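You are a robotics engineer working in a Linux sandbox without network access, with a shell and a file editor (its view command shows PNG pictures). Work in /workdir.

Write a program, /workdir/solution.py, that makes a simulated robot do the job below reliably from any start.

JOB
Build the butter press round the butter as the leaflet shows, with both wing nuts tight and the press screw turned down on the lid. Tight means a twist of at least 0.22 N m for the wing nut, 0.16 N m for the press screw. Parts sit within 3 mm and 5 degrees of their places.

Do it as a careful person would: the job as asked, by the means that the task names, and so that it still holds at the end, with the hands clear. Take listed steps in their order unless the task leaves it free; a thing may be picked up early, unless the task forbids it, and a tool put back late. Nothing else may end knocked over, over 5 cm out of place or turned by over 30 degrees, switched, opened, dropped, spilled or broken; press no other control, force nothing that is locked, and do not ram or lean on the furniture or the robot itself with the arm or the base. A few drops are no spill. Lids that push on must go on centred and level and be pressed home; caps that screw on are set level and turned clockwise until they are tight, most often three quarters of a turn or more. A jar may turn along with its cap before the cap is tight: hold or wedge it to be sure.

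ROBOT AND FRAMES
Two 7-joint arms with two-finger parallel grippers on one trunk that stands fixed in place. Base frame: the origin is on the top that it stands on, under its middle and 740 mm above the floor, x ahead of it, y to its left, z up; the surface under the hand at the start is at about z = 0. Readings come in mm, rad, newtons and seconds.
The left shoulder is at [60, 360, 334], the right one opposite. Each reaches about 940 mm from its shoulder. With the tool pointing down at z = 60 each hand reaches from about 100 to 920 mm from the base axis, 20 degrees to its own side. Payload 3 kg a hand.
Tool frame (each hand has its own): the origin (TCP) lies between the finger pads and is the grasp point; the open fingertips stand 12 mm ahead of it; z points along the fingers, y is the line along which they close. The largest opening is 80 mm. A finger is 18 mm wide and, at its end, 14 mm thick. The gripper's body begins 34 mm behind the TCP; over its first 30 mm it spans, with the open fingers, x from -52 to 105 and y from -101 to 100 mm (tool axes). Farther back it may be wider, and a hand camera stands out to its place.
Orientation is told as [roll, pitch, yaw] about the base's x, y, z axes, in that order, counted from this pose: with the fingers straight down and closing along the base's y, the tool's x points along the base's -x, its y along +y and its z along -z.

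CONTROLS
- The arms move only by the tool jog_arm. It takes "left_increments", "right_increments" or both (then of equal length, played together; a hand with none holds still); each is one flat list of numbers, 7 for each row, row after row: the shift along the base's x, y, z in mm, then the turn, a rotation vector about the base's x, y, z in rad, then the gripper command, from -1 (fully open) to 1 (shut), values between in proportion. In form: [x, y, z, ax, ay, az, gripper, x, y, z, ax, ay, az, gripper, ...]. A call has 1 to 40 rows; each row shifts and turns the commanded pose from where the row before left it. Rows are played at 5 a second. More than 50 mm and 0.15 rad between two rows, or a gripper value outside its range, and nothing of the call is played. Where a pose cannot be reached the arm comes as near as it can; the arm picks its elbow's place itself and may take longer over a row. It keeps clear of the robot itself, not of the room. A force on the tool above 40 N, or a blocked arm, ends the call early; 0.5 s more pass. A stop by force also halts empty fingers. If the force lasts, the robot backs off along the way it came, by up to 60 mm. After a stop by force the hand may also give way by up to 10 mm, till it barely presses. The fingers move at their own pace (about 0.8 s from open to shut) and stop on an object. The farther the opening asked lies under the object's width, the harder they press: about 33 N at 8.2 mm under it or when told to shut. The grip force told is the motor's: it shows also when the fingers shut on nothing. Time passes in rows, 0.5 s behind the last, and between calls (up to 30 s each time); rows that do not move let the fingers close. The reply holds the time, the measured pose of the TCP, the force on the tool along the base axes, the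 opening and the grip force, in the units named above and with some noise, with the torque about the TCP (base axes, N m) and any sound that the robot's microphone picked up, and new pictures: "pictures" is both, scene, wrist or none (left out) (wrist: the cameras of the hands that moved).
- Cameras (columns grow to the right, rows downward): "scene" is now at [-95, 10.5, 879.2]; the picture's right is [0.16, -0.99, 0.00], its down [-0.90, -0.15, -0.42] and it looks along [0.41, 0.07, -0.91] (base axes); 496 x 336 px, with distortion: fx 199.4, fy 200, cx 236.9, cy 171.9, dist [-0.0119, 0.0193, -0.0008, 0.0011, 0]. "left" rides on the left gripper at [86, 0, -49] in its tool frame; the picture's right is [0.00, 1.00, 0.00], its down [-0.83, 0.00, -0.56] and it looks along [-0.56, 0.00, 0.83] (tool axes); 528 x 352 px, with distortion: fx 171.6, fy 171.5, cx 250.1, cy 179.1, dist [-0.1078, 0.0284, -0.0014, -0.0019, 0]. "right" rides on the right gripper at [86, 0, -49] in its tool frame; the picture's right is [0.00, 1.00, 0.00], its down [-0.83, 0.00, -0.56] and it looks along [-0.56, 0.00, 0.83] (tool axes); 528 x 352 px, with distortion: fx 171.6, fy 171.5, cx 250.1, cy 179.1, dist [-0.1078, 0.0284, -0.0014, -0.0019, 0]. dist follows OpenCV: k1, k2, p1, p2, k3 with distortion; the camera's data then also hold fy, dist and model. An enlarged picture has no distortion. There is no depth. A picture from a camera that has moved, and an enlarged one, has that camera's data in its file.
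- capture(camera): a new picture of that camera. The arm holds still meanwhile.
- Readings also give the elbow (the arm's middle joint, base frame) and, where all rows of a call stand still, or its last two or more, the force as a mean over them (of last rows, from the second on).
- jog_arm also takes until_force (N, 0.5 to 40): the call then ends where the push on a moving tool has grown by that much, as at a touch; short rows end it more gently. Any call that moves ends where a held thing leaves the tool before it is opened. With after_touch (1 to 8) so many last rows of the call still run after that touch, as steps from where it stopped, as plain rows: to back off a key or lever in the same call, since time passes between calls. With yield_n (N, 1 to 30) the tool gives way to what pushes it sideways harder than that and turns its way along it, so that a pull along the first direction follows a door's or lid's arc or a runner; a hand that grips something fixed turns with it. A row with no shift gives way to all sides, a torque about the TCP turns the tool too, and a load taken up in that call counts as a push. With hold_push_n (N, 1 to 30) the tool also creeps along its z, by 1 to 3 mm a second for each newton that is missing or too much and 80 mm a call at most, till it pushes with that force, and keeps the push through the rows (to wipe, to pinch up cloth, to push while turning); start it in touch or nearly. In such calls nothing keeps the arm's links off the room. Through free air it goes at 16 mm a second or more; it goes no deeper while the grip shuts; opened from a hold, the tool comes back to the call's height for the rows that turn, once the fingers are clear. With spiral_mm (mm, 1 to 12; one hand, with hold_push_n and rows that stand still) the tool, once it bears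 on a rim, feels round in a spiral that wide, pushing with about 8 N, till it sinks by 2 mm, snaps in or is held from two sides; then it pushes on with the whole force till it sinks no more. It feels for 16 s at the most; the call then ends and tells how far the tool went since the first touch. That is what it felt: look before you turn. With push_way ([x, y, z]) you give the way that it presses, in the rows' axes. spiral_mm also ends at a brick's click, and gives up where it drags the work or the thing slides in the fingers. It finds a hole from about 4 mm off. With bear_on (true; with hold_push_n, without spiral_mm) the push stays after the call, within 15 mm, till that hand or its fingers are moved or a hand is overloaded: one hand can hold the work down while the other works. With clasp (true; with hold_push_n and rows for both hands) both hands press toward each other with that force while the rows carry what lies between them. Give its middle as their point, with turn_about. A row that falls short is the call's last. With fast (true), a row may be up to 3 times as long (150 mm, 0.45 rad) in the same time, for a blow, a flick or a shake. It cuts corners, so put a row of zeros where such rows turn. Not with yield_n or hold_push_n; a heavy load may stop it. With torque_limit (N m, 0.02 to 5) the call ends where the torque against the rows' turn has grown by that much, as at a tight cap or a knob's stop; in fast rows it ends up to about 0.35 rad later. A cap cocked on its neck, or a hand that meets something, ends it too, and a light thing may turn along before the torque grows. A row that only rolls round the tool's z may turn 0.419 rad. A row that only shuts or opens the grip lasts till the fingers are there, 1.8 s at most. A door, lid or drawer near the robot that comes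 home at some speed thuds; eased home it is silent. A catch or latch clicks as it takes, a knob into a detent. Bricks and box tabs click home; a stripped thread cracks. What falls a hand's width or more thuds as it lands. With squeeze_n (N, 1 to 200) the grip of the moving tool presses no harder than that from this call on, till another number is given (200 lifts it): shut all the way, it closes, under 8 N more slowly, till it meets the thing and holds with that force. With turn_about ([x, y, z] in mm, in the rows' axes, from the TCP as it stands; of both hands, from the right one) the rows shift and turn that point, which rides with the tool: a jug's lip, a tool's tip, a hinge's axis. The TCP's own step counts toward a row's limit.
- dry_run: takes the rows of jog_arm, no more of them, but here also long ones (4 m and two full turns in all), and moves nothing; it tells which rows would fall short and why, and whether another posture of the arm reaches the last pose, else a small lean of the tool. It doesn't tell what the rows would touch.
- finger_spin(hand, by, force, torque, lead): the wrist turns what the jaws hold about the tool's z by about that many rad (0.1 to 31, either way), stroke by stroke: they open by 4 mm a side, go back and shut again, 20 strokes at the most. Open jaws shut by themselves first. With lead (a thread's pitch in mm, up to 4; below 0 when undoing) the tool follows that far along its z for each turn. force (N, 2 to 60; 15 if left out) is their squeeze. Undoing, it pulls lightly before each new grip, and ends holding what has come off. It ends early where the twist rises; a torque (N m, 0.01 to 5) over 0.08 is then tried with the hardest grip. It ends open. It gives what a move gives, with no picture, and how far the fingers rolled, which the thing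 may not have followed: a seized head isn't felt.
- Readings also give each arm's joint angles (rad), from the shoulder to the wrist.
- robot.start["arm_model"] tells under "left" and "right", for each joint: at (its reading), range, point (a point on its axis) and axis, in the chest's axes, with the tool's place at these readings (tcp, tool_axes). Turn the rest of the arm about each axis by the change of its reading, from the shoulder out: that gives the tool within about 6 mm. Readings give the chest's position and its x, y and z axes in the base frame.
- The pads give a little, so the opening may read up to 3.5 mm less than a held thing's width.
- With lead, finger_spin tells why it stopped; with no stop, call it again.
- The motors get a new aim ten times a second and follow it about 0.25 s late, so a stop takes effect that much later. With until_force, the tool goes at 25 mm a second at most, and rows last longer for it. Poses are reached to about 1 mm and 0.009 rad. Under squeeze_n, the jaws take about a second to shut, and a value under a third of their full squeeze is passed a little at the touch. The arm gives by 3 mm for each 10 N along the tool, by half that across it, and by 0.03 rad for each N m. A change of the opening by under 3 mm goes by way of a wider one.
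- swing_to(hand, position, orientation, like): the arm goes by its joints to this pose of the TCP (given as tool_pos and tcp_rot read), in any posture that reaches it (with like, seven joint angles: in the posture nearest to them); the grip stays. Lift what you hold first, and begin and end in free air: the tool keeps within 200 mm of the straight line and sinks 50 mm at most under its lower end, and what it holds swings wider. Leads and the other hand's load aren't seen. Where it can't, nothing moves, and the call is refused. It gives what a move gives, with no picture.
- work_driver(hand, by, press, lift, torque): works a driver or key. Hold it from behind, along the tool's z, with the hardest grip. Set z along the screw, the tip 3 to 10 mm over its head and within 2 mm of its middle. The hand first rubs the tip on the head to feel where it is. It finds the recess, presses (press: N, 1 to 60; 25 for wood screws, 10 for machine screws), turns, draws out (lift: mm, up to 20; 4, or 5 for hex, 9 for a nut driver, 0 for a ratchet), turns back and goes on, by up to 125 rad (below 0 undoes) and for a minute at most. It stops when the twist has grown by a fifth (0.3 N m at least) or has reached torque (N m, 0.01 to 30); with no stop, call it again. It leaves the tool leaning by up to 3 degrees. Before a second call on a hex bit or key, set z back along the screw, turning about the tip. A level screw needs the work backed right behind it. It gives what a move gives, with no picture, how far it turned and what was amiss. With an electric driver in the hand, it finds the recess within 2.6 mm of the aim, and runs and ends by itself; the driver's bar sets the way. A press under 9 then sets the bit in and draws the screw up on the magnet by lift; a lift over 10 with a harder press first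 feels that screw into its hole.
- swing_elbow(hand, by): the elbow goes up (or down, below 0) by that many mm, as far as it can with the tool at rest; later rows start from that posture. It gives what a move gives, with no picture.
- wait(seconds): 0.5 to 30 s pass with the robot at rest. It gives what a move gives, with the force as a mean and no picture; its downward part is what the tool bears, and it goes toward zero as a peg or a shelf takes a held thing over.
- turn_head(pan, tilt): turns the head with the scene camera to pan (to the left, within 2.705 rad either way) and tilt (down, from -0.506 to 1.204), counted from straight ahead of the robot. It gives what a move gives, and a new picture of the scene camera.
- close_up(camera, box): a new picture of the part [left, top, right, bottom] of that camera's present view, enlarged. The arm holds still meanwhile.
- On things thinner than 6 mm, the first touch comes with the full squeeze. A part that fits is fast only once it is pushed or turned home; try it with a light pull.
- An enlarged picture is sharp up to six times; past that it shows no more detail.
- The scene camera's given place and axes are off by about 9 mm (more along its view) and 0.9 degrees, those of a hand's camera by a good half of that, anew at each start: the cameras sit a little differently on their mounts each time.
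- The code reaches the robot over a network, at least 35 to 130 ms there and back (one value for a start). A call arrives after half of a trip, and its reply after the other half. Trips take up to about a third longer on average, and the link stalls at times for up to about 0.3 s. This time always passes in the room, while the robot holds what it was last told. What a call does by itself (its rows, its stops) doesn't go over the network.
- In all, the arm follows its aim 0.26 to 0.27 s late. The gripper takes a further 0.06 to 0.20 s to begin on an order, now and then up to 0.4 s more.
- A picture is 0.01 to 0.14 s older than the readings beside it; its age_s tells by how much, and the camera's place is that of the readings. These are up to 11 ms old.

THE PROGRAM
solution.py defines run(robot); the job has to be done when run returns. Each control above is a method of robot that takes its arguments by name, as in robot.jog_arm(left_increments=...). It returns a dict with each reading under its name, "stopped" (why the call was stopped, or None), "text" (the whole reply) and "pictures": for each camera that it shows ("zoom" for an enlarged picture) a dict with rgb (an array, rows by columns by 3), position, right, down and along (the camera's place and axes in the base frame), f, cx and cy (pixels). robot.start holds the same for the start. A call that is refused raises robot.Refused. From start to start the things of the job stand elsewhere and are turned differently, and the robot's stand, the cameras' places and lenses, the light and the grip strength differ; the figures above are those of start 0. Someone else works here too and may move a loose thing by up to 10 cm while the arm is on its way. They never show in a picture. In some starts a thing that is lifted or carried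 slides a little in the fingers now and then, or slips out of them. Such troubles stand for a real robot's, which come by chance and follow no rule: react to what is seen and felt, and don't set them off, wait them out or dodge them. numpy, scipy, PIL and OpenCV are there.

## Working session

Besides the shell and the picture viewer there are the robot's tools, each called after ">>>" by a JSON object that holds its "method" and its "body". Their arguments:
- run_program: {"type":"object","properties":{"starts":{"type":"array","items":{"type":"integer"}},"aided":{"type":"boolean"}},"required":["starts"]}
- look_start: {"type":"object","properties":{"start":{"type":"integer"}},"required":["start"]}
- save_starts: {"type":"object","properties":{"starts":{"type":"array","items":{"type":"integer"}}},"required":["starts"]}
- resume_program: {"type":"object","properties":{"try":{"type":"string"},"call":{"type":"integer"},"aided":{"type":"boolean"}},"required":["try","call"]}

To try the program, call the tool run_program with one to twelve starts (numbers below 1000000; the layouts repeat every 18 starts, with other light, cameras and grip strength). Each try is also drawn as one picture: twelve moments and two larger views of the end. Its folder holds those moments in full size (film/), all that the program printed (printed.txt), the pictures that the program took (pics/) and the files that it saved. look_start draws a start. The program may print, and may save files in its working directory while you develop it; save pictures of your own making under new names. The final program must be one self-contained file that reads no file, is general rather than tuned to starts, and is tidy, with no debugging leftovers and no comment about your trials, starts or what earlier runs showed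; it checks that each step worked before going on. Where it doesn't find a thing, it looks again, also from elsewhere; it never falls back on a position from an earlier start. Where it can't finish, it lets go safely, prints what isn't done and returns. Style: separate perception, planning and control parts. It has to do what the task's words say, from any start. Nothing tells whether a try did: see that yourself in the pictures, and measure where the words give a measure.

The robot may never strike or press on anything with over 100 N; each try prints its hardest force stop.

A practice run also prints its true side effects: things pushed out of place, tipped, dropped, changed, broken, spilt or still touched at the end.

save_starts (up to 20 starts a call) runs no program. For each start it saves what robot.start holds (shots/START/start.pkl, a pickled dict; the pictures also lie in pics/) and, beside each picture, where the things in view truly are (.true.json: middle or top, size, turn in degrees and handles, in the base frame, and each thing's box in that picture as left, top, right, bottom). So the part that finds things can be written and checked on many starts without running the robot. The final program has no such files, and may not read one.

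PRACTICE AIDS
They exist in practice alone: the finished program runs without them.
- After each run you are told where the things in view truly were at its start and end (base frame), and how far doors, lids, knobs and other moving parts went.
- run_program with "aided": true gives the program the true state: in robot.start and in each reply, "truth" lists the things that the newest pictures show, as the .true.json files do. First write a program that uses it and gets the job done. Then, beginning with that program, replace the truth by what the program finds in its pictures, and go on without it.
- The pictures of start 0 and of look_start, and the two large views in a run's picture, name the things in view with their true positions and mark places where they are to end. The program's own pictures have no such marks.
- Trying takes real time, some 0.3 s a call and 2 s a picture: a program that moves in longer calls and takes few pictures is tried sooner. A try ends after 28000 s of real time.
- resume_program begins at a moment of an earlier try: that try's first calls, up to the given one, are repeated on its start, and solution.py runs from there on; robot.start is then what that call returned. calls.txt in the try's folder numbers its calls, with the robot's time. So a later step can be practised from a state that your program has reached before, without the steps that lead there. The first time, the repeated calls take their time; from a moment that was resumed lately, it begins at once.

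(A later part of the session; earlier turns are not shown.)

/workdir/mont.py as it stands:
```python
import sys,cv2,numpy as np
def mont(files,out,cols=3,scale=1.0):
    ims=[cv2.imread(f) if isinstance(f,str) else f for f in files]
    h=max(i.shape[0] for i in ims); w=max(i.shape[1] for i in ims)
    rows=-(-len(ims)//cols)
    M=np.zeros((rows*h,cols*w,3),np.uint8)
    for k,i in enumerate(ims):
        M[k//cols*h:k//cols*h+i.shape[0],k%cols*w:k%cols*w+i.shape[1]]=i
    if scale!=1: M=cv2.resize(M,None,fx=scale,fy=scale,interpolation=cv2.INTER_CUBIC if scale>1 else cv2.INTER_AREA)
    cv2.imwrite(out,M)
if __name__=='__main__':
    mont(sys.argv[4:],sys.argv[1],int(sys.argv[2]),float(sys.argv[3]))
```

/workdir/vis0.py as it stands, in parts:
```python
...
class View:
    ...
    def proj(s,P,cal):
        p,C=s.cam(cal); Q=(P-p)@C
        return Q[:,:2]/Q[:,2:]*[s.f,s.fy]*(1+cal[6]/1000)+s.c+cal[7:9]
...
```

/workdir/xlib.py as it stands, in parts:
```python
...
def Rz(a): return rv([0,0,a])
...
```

View /workdir/tmp/a.png

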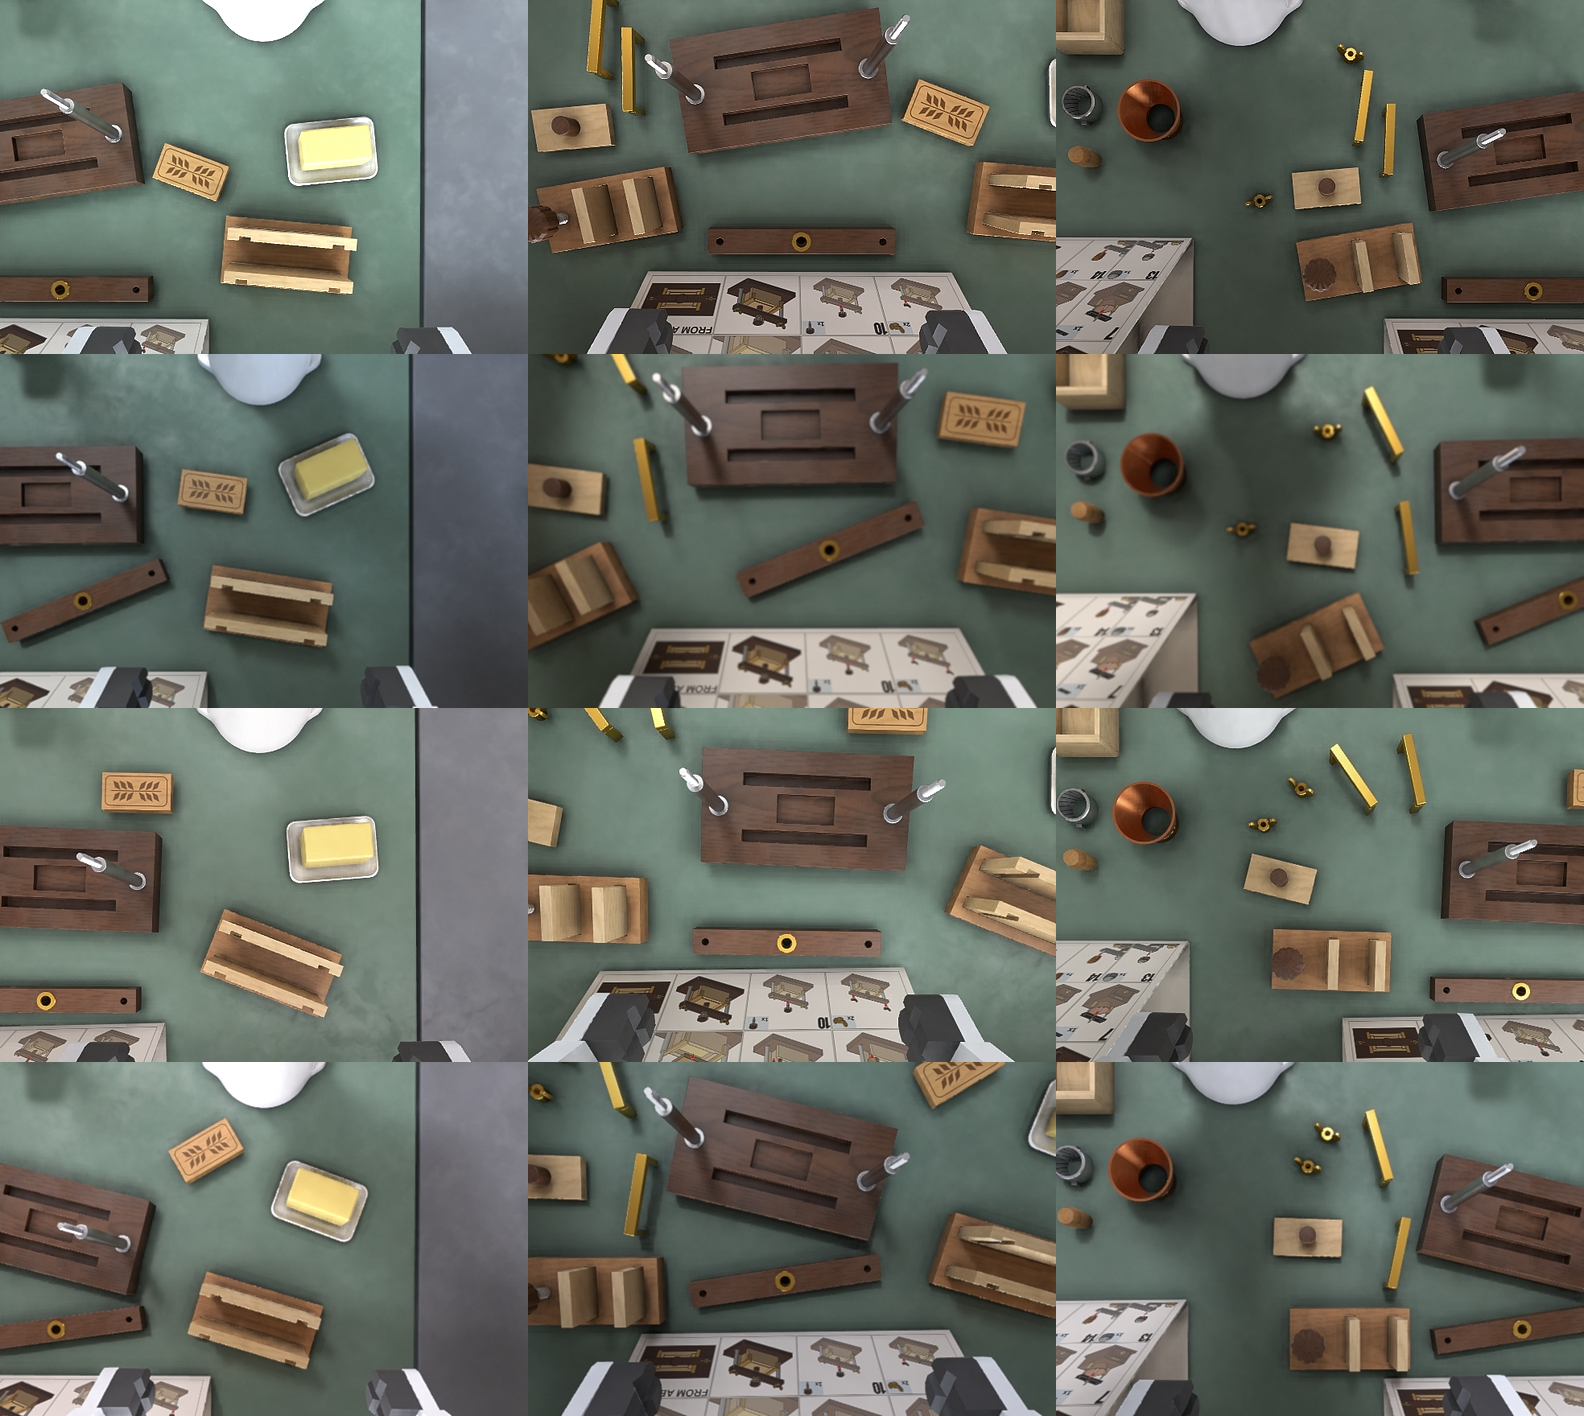

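View /workdir/start0/pics/000_scene.png

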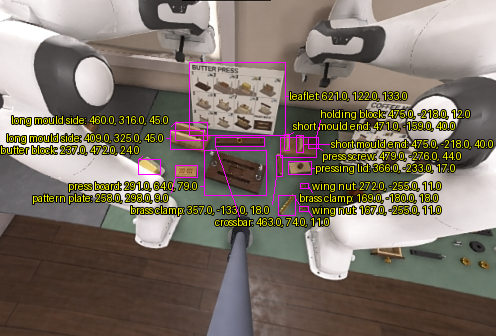

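```bash
cd /workdir && cat > tmp/m1.py <<'E'
import pickle,sys,cv2; sys.path.insert(0,'/workdir')
from mont import mont
ims=[]
for s in (5,6,7,8,12,13,16,17):
    S=pickle.load(open(f'runs/006_start{s}/shots.pkl','rb'))
    ims+=[S[i]['pic']['rgb'][...,::-1] for i in (0,1)]
mont(ims,'tmp/a.png',4,.75)
S=pickle.load(open(f'runs/005_start0/shots.pkl','rb'))
mont([S[i]['pic']['rgb'][...,::-1] for i in range(1,7)],'tmp/b.png',3,1)
E
python tmp/m1.py
```

```text
(no output)
```

View /workdir/tmp/a.png

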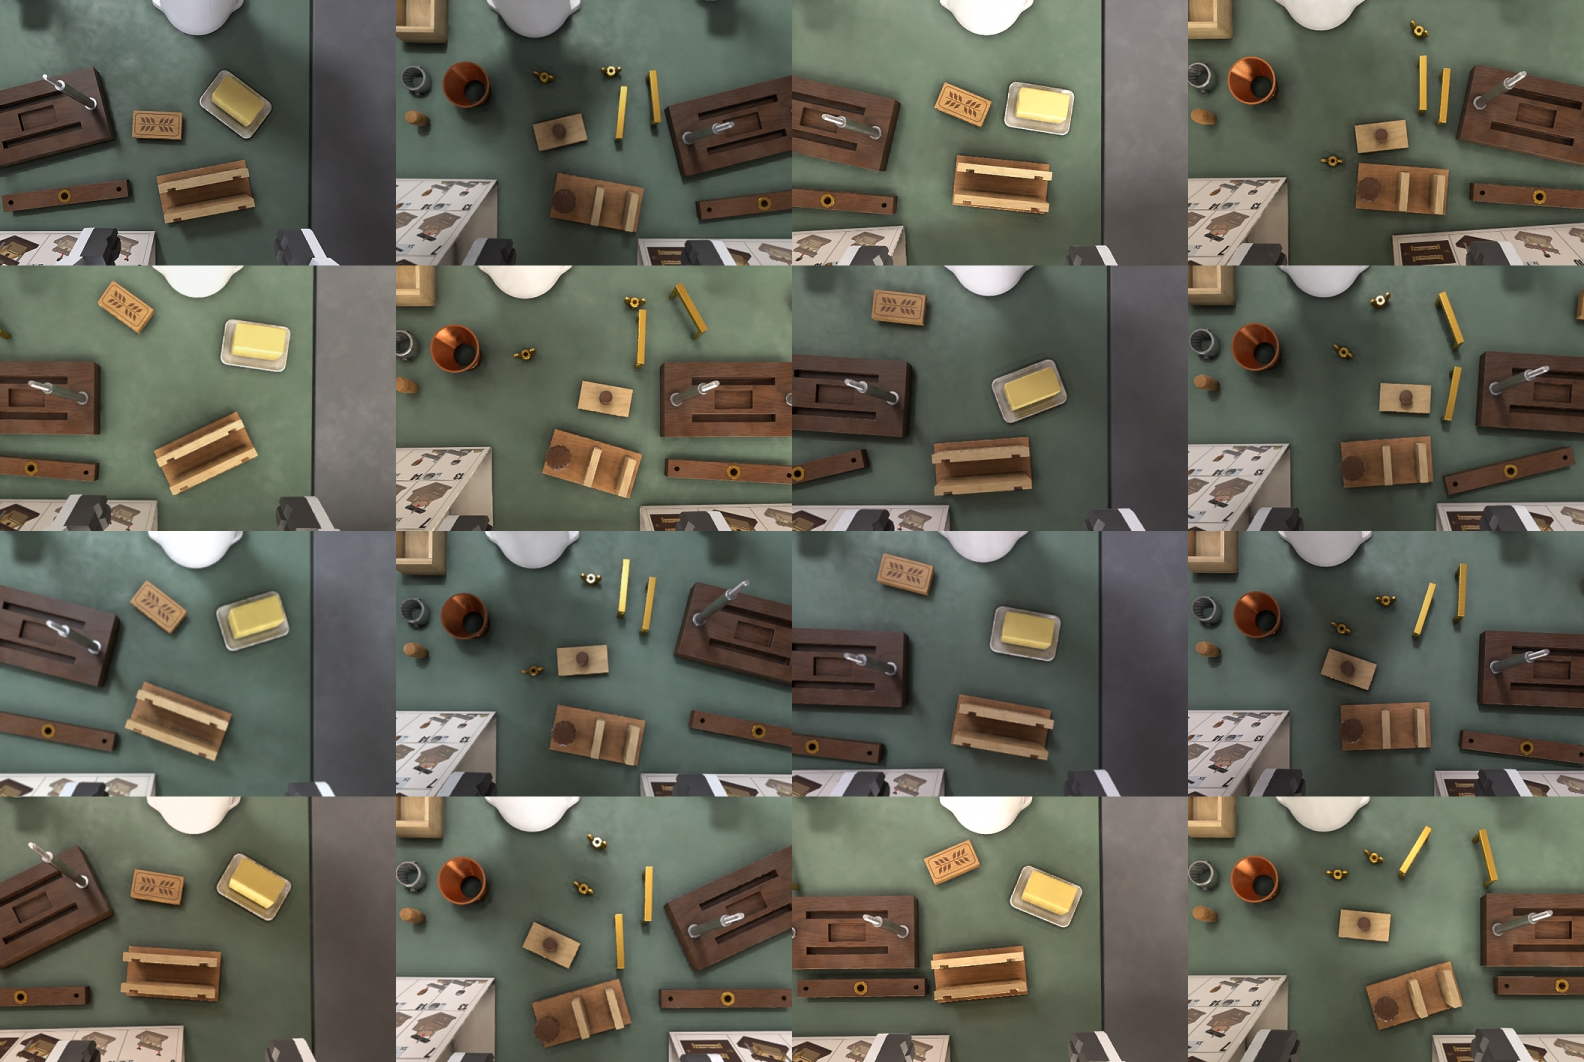

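View /workdir/tmp/b.png

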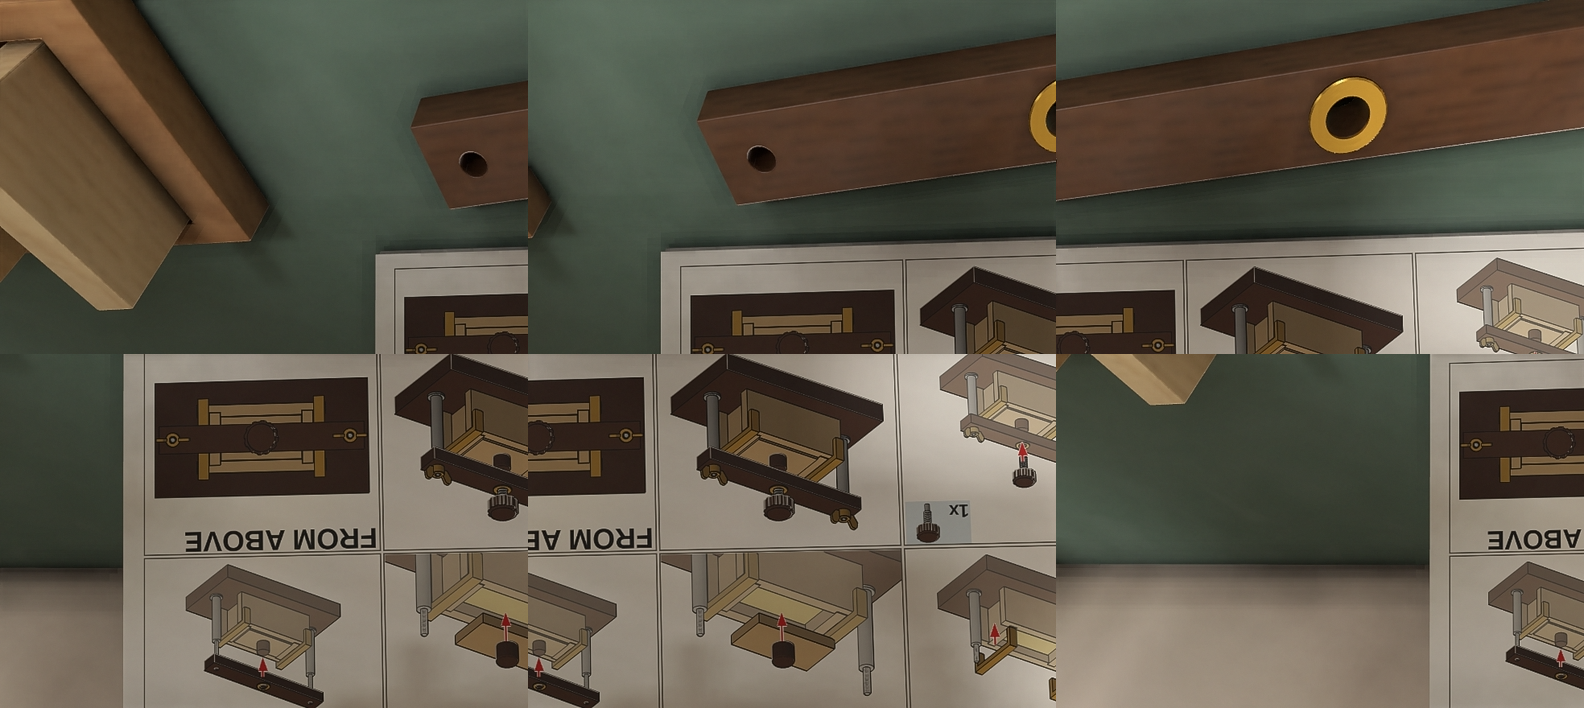

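```bash
cd /workdir && cat > tmp/m1.py <<'E'
import pickle,sys,cv2,json,glob,numpy as np; sys.path.insert(0,'/workdir')
from mont import mont
S=pickle.load(open(f'runs/003_start0/shots.pkl','rb'))
mont([S[i]['pic']['rgb'][...,::-1] for i in (15,16,17,33,34,35,27,28,29)],'tmp/b.png',3,1)
for i in (15,16,33):print({k:v for k,v in S[i]['pic'].items() if k!='rgb'},S[i]['box'])
print(S[15]['truth'][:2])
S=pickle.load(open(f'runs/006_start1/shots.pkl','rb'))
for t in S[0]['truth0']: print(t)
print(S[0]['pic']['f'],S[0]['pic']['cx'],S[0]['pic']['cy'],S[2]['pic']['f'],S[2]['pic']['cx'],S[2]['pic']['cy'])
for s in range(18):
    T=json.load(open(glob.glob(f'shots/{s}/pics/*scene*.true.json')[0]))
    T=T if isinstance(T,list) else T.get('things',T)
    d={t['name']:t for t in T}
    print(s,[ (n,d[n]['centre'],[v for k,v in d[n].items() if 'turn' in k or 'yaw' in k]) for n in('crossbar','leaflet','press board') if n in d])
E
python tmp/m1.py
```

```text
{'position': array([ 194.5, -251.6,  168. ]), 'right': array([-0.0036,  1.    , -0.0077]), 'down': array([0.878 , 0.0069, 0.4786]), 'along': array([ 0.4786, -0.0051, -0.878 ]), 'f': 1017.1, 'cx': 264.1, 'cy': 180.5, 'age_s': 0.019} [206.0, 149.66666666666666, 294.0, 208.33333333333334]
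{'position': array([ 227.2, -317.9,  162.4]), 'right': array([-8.043e-01,  5.943e-01,  6.000e-04]), 'down': array([0.5233, 0.7077, 0.4745]), 'along': array([ 0.2816,  0.3819, -0.8802]), 'f': 1017.1, 'cx': 264.1, 'cy': 180.5, 'age_s': 0.044} [206.0, 149.66666666666666, 294.0, 208.33333333333334]
{'position': array([196.8, 383.8, 201.5]), 'right': array([0.1519, 0.9883, 0.0158]), 'down': array([ 0.9554, -0.1509,  0.2539]), 'along': array([ 0.2534, -0.0235, -0.9671]), 'f': 405.1, 'cx': 264.2, 'cy': 177.9, 'age_s': 0.043} [144.4, 108.6, 355.6, 249.4]
[{'name': 'press board', 'centre': [291.0, 64.0, 79.0], 'size': [260.0, 140.0, 158.0], 'yaw': -100.0, 'tilt': 0, 'foot_top_z': [0.0, 158.0]}, {'name': 'pattern plate', 'centre': [258.0, 298.0, 9.0], 'size': [98.0, 53.0, 18.0], 'yaw': -82.0, 'tilt': 0, 'foot_top_z': [0.0, 18.0]}]
{'name': 'press board', 'centre': [292.0, 46.0, 79.0], 'size': [260.0, 140.0, 158.0], 'yaw': -82.0, 'tilt': 0, 'foot_top_z': [0.0, 158.0]}
{'name': 'pattern plate', 'centre': [327.0, 257.0, 9.0], 'size': [98.0, 53.0, 18.0], 'yaw': -110.0, 'tilt': 0, 'foot_top_z': [0.0, 18.0]}
{'name': 'butter block', 'centre': [295.0, 459.0, 24.0], 'size': [92.0, 48.0, 40.0], 'yaw': -84.0, 'tilt': 0, 'foot_top_z': [4.0, 44.0]}
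{'name': 'long mould side', 'centre': [419.0, 395.0, 45.0], 'size': [156.0, 14.0, 74.0], 'yaw': -95.0, 'tilt': 0, 'foot_top_z': [8.0, 82.0]}
{'name': 'short mould end', 'centre': [444.0, -122.0, 40.0], 'size': [13.0, 64.0, 64.0], 'yaw': -80.0, 'tilt': 0, 'foot_top_z': [8.0, 72.0]}
{'name': 'brass clamp', 'centre': [280.0, -141.0, 18.0], 'size': [13.0, 99.0, 36.0], 'yaw': -92.0, 'tilt': 0, 'foot_top_z': [0.0, 36.0]}
{'name': 'long mould side', 'centre': [471.0, 391.0, 45.0], 'size': [156.0, 14.0, 74.0], 'yaw': -95.0, 'tilt': 0, 'foot_top_z': [8.0, 82.0]}
{'name': 'short mould end', 'centre': [454.0, -181.0, 40.0], 'size': [13.0, 64.0, 64.0], 'yaw': -80.0, 'tilt': 0, 'foot_top_z': [8.0, 72.0]}
{'name': 'brass clamp', 'centre': [234.0, -178.0, 18.0], 'size': [13.0, 99.0, 36.0], 'yaw': -98.0, 'tilt': 0, 'foot_top_z': [0.0, 36.0]}
{'name': 'pressing lid', 'centre': [346.0, -229.0, 17.0], 'size': [98.0, 53.0, 34.0], 'yaw': -85.0, 'tilt': 0, 'foot_top_z': [0.0, 34.0]}
{'name': 'crossbar', 'centre': [496.0, 72.0, 11.0], 'size': [250.0, 34.0, 22.0], 'yaw': -90.0, 'tilt': 0, 'foot_top_z': [0.0, 22.0]}
{'name': 'wing nut', 'centre': [148.0, -194.0, 11.0], 'size': [42.0, 17.0, 23.0], 'yaw': -110.0, 'tilt': 0, 'foot_top_z': [0.0, 23.0]}
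{'name': 'wing nut', 'centre': [366.0, -328.0, 11.0], 'size': [42.0, 17.0, 23.0], 'yaw': -74.0, 'tilt': 0, 'foot_top_z': [0.0, 23.0]}
{'name': 'press screw', 'centre': [464.0, -239.0, 44.0], 'size': [42.0, 41.0, 72.0], 'yaw': -80.0, 'tilt': 0, 'foot_top_z': [8.0, 80.0]}
{'name': 'leaflet', 'centre': [638.0, 70.0, 133.0], 'size': [420.0, 193.0, 265.0], 'yaw': -90.0, 'tilt': 0, 'foot_top_z': [0.0, 265.0]}
{'name': 'grooved block', 'centre': [445.0, 393.0, 9.0], 'size': [180.0, 96.0, 18.0], 'yaw': -95.0, 'tilt': 0, 'foot_top_z': [0.0, 18.0]}
291.3 262.1 224.5 171.6 250.1 179.1
0 [('crossbar', [463.0, 74.0, 11.0], [-81.0]), ('leaflet', [621.0, 122.0, 133.0], [-87.0]), ('press board', [291.0, 64.0, 79.0], [-100.0])]
1 [('crossbar', [496.0, 72.0, 11.0], [-90.0]), ('leaflet', [638.0, 70.0, 133.0], [-90.0]), ('press board', [292.0, 46.0, 79.0], [-82.0])]
2 [('crossbar', [432.0, 101.0, 11.0], [-68.0]), ('leaflet', [638.0, 70.0, 133.0], [-90.0]), ('press board', [278.0, 52.0, 79.0], [-89.0])]
3 [('crossbar', [493.0, 60.0, 11.0], [-91.0]), ('leaflet', [629.0, 13.0, 133.0], [-89.0]), ('press board', [322.0, 84.0, 79.0], [-92.0])]
4 [('crossbar', [469.0, 56.0, 11.0], [-82.0]), ('leaflet', [638.0, 70.0, 133.0], [-90.0]), ('press board', [317.0, 53.0, 79.0], [-104.0])]
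5 [('crossbar', [462.0, 98.0, 11.0], [-83.0]), ('leaflet', [633.0, 65.0, 133.0], [-90.0]), ('press board', [309.0, 49.0, 79.0], [-75.0])]
6 [('crossbar', [462.0, 57.0, 11.0], [-95.0]), ('leaflet', [622.0, -7.0, 133.0], [-87.0]), ('press board', [309.0, 47.0, 79.0], [-103.0])]
7 [('crossbar', [475.0, 35.0, 11.0], [-94.0]), ('leaflet', [638.0, 70.0, 133.0], [-90.0]), ('press board', [338.0, 33.0, 79.0], [-90.0])]
8 [('crossbar', [476.0, -2.0, 11.0], [-77.0]), ('leaflet', [638.0, 70.0, 133.0], [-90.0]), ('press board', [328.0, 73.0, 79.0], [-94.0])]
9 [('crossbar', [477.0, -3.0, 11.0], [-98.0]), ('leaflet', [638.0, 70.0, 133.0], [-90.0]), ('press board', [328.0, 64.0, 79.0], [-84.0])]
10 [('crossbar', [473.0, 9.0, 11.0], [-96.0]), ('leaflet', [638.0, 70.0, 133.0], [-90.0]), ('press board', [315.0, 60.0, 79.0], [-98.0])]
11 [('crossbar', [464.0, 110.0, 11.0], [-92.0]), ('press board', [312.0, 38.0, 79.0], [-88.0])]
12 [('crossbar', [455.0, 80.0, 11.0], [-101.0]), ('press board', [271.0, 67.0, 79.0], [-104.0])]
13 [('crossbar', [492.0, 35.0, 11.0], [-97.0]), ('leaflet', [638.0, 70.0, 133.0], [-90.0]), ('press board', [342.0, 79.0, 79.0], [-92.0])]
14 [('crossbar', [470.0, -11.0, 11.0], [-87.0]), ('leaflet', [619.0, 70.0, 133.0], [-87.0]), ('press board', [301.0, 50.0, 79.0], [-71.0])]
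15 [('crossbar', [457.0, 143.0, 11.0], [-94.0]), ('leaflet', [638.0, 70.0, 133.0], [-90.0]), ('press board', [294.0, 45.0, 79.0], [-88.0])]
16 [('crossbar', [456.0, 20.0, 11.0], [-89.0]), ('leaflet', [617.0, 126.0, 133.0], [-89.0]), ('press board', [283.0, 49.0, 79.0], [-65.0])]
17 [('crossbar', [442.0, 110.0, 11.0], [-90.0]), ('leaflet', [638.0, 70.0, 133.0], [-90.0]), ('press board', [334.0, 89.0, 79.0], [-90.0])]
```

View /workdir/tmp/b.png

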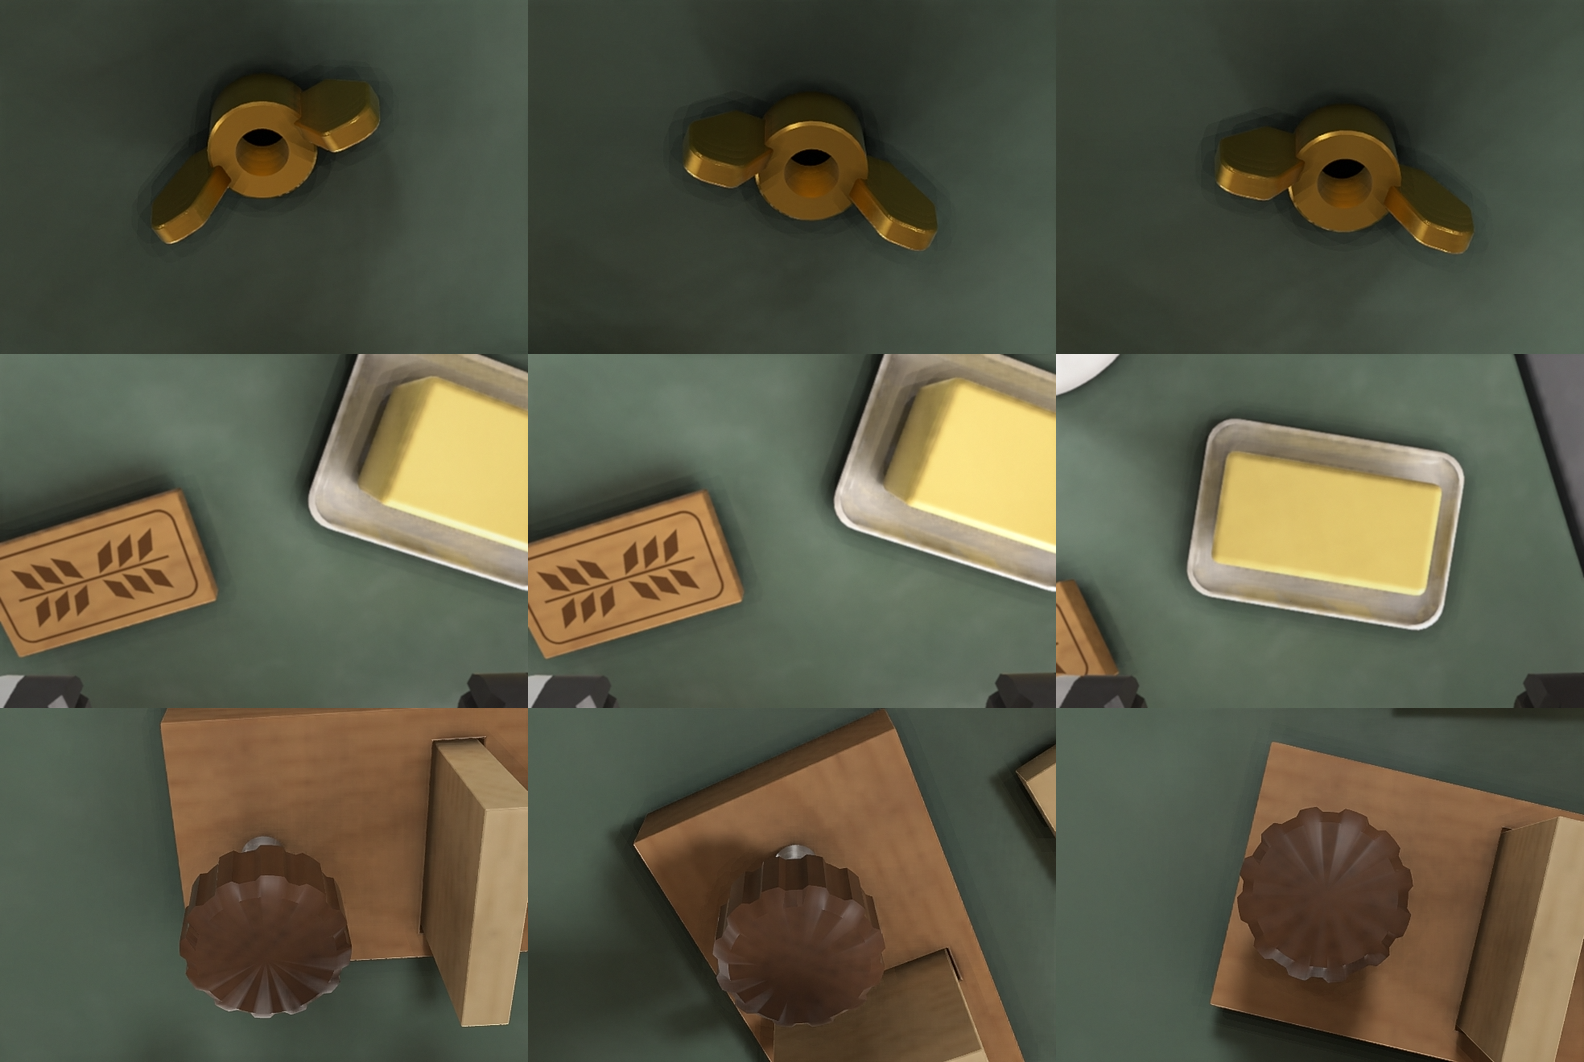

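```bash
cd /workdir && cat > tmp/col.py <<'E'
import pickle,sys,cv2,numpy as np; sys.path.insert(0,'/workdir')
from vis0 import *
pts={'press board':[('board',(0,55,28)),('board',(60,-55,28))],'pattern plate':[('plate',(0,22,18)),('plate',(42,0,18)),('leaf',(18,10,18))],'butter block':[('butter',(0,0,44)),('dish',(0,36,10))],
'long mould side':[('side',(0,0,82))],'short mould end':[('end',(0,0,72))],'brass clamp':[('clamp',(0,0,36))],'pressing lid':[('lid',(32,0,14)),('knob',(0,0,34))],'crossbar':[('bar',(50,0,20))],'wing nut':[('nut',(0,6,13))],'press screw':[('screw',(0,0,80))],'grooved block':[('rack',(0,0,18))],'holding block':[('block',(28,0,24))],'leaflet':[('leaflet',(0,-92,8))]}
out={}
for s in (1,2,3,4,5,6,7,8,12,13,16,17):
    S=pickle.load(open(f'runs/006_start{s}/shots.pkl','rb'))
    for i in (0,1,3,6):
        v=View(S[i]['pic']); L=np.log(cv2.GaussianBlur(v.rgb.astype(np.float32),(0,0),1)+8)
        F=np.dstack([L[...,0]-L[...,1],L[...,2]-L[...,1],L[...,1]])
        a=F.reshape(-1,3); g=a[:,0]+a[:,1]*.5; m=np.median(a[g<np.percentile(g,45)],0) ; m=np.median(a[a[:,0]<np.percentile(a[:,0],45)],0)
        out.setdefault('mat',[]).append(m)
        for t in S[i]['truth']:
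            for n,p in pts.get(t['name'],[]):
                P=Rz(np.radians(t['yaw']))@np.array(p,float)+[*t['centre'][:2],0]
                u=v.proj(P[None],np.zeros(9))[0]
                if 5<u[0]<520 and 5<u[1]<300: out.setdefault(n,[]).append(F[int(u[1]+.5),int(u[0]+.5)]-m)
for n,a in out.items(): print(f'{n:8}',len(a),*[np.round(np.percentile(np.array(a)[:,k],[0,10,50,90,100]),2) for k in range(3)])
E
python tmp/col.py
```

```text
mat      48 [-0.2  -0.15 -0.12 -0.09 -0.05] [-0.19 -0.19 -0.1  -0.07 -0.06] [4.54 4.58 4.69 4.93 5.03]
board    89 [0.12 0.24 0.36 0.41 0.45] [-0.12 -0.08 -0.03  0.05  0.14] [-0.55 -0.46 -0.27  0.    0.66]
plate    56 [0.04 0.36 0.38 0.41 0.44] [-0.36 -0.32 -0.27 -0.21 -0.03] [-0.36  0.02  0.24  0.39  0.48]
leaf     30 [0.36 0.38 0.4  0.45 0.51] [-0.41 -0.33 -0.28 -0.2  -0.16] [-0.38 -0.1   0.11  0.31  0.44]
butter   12 [0.14 0.2  0.25 0.27 0.28] [-0.43 -0.43 -0.39 -0.28 -0.26] [0.21 0.47 0.52 0.59 0.61]
dish     12 [0.18 0.19 0.21 0.24 0.27] [-0.39 -0.2  -0.09 -0.01  0.  ] [-0.02  0.02  0.14  0.23  0.27]
side     39 [0.23 0.28 0.3  0.32 0.39] [-0.22 -0.21 -0.17 -0.13 -0.1 ] [0.1  0.27 0.36 0.5  0.57]
bar      44 [0.37 0.43 0.45 0.48 0.5 ] [-0.17 -0.15 -0.12 -0.08 -0.02] [-0.68 -0.48 -0.36 -0.28 -0.13]
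rack     24 [0.17 0.41 0.51 0.54 0.55] [-0.4  -0.39 -0.34 -0.16 -0.12] [-0.89 -0.82 -0.69 -0.43  0.53]
end      64 [0.27 0.28 0.29 0.36 0.48] [-0.29 -0.22 -0.15 -0.12 -0.11] [-0.54 -0.1   0.35  0.44  0.55]
clamp    54 [0.01 0.08 0.32 0.39 0.46] [-0.99 -0.73 -0.56 -0.07  0.04] [-0.43 -0.05  0.35  0.62  0.83]
lid      19 [0.28 0.29 0.31 0.36 0.42] [-0.21 -0.2  -0.18 -0.15 -0.07] [-0.48 -0.1   0.24  0.39  0.43]
knob     24 [0.36 0.38 0.42 0.45 0.48] [-0.23 -0.12 -0.09 -0.05 -0.05] [-0.87 -0.75 -0.42 -0.32 -0.27]
nut      33 [0.02 0.18 0.32 0.53 0.61] [-1.11 -0.86 -0.63 -0.2  -0.  ] [-1.23 -0.96 -0.46  0.12  0.8 ]
screw    10 [0.41 0.45 0.47 0.49 0.5 ] [-0.18 -0.15 -0.13 -0.1  -0.06] [-0.94 -0.88 -0.69 -0.55 -0.52]
block    23 [0.28 0.29 0.45 0.48 0.48] [-0.29 -0.27 -0.25 -0.15 -0.12] [-0.65 -0.47 -0.24  0.31  0.38]
leaflet  24 [0.   0.13 0.17 0.19 0.19] [0.03 0.04 0.08 0.1  0.11] [-0.31  0.23  0.44  0.62  0.64]
```

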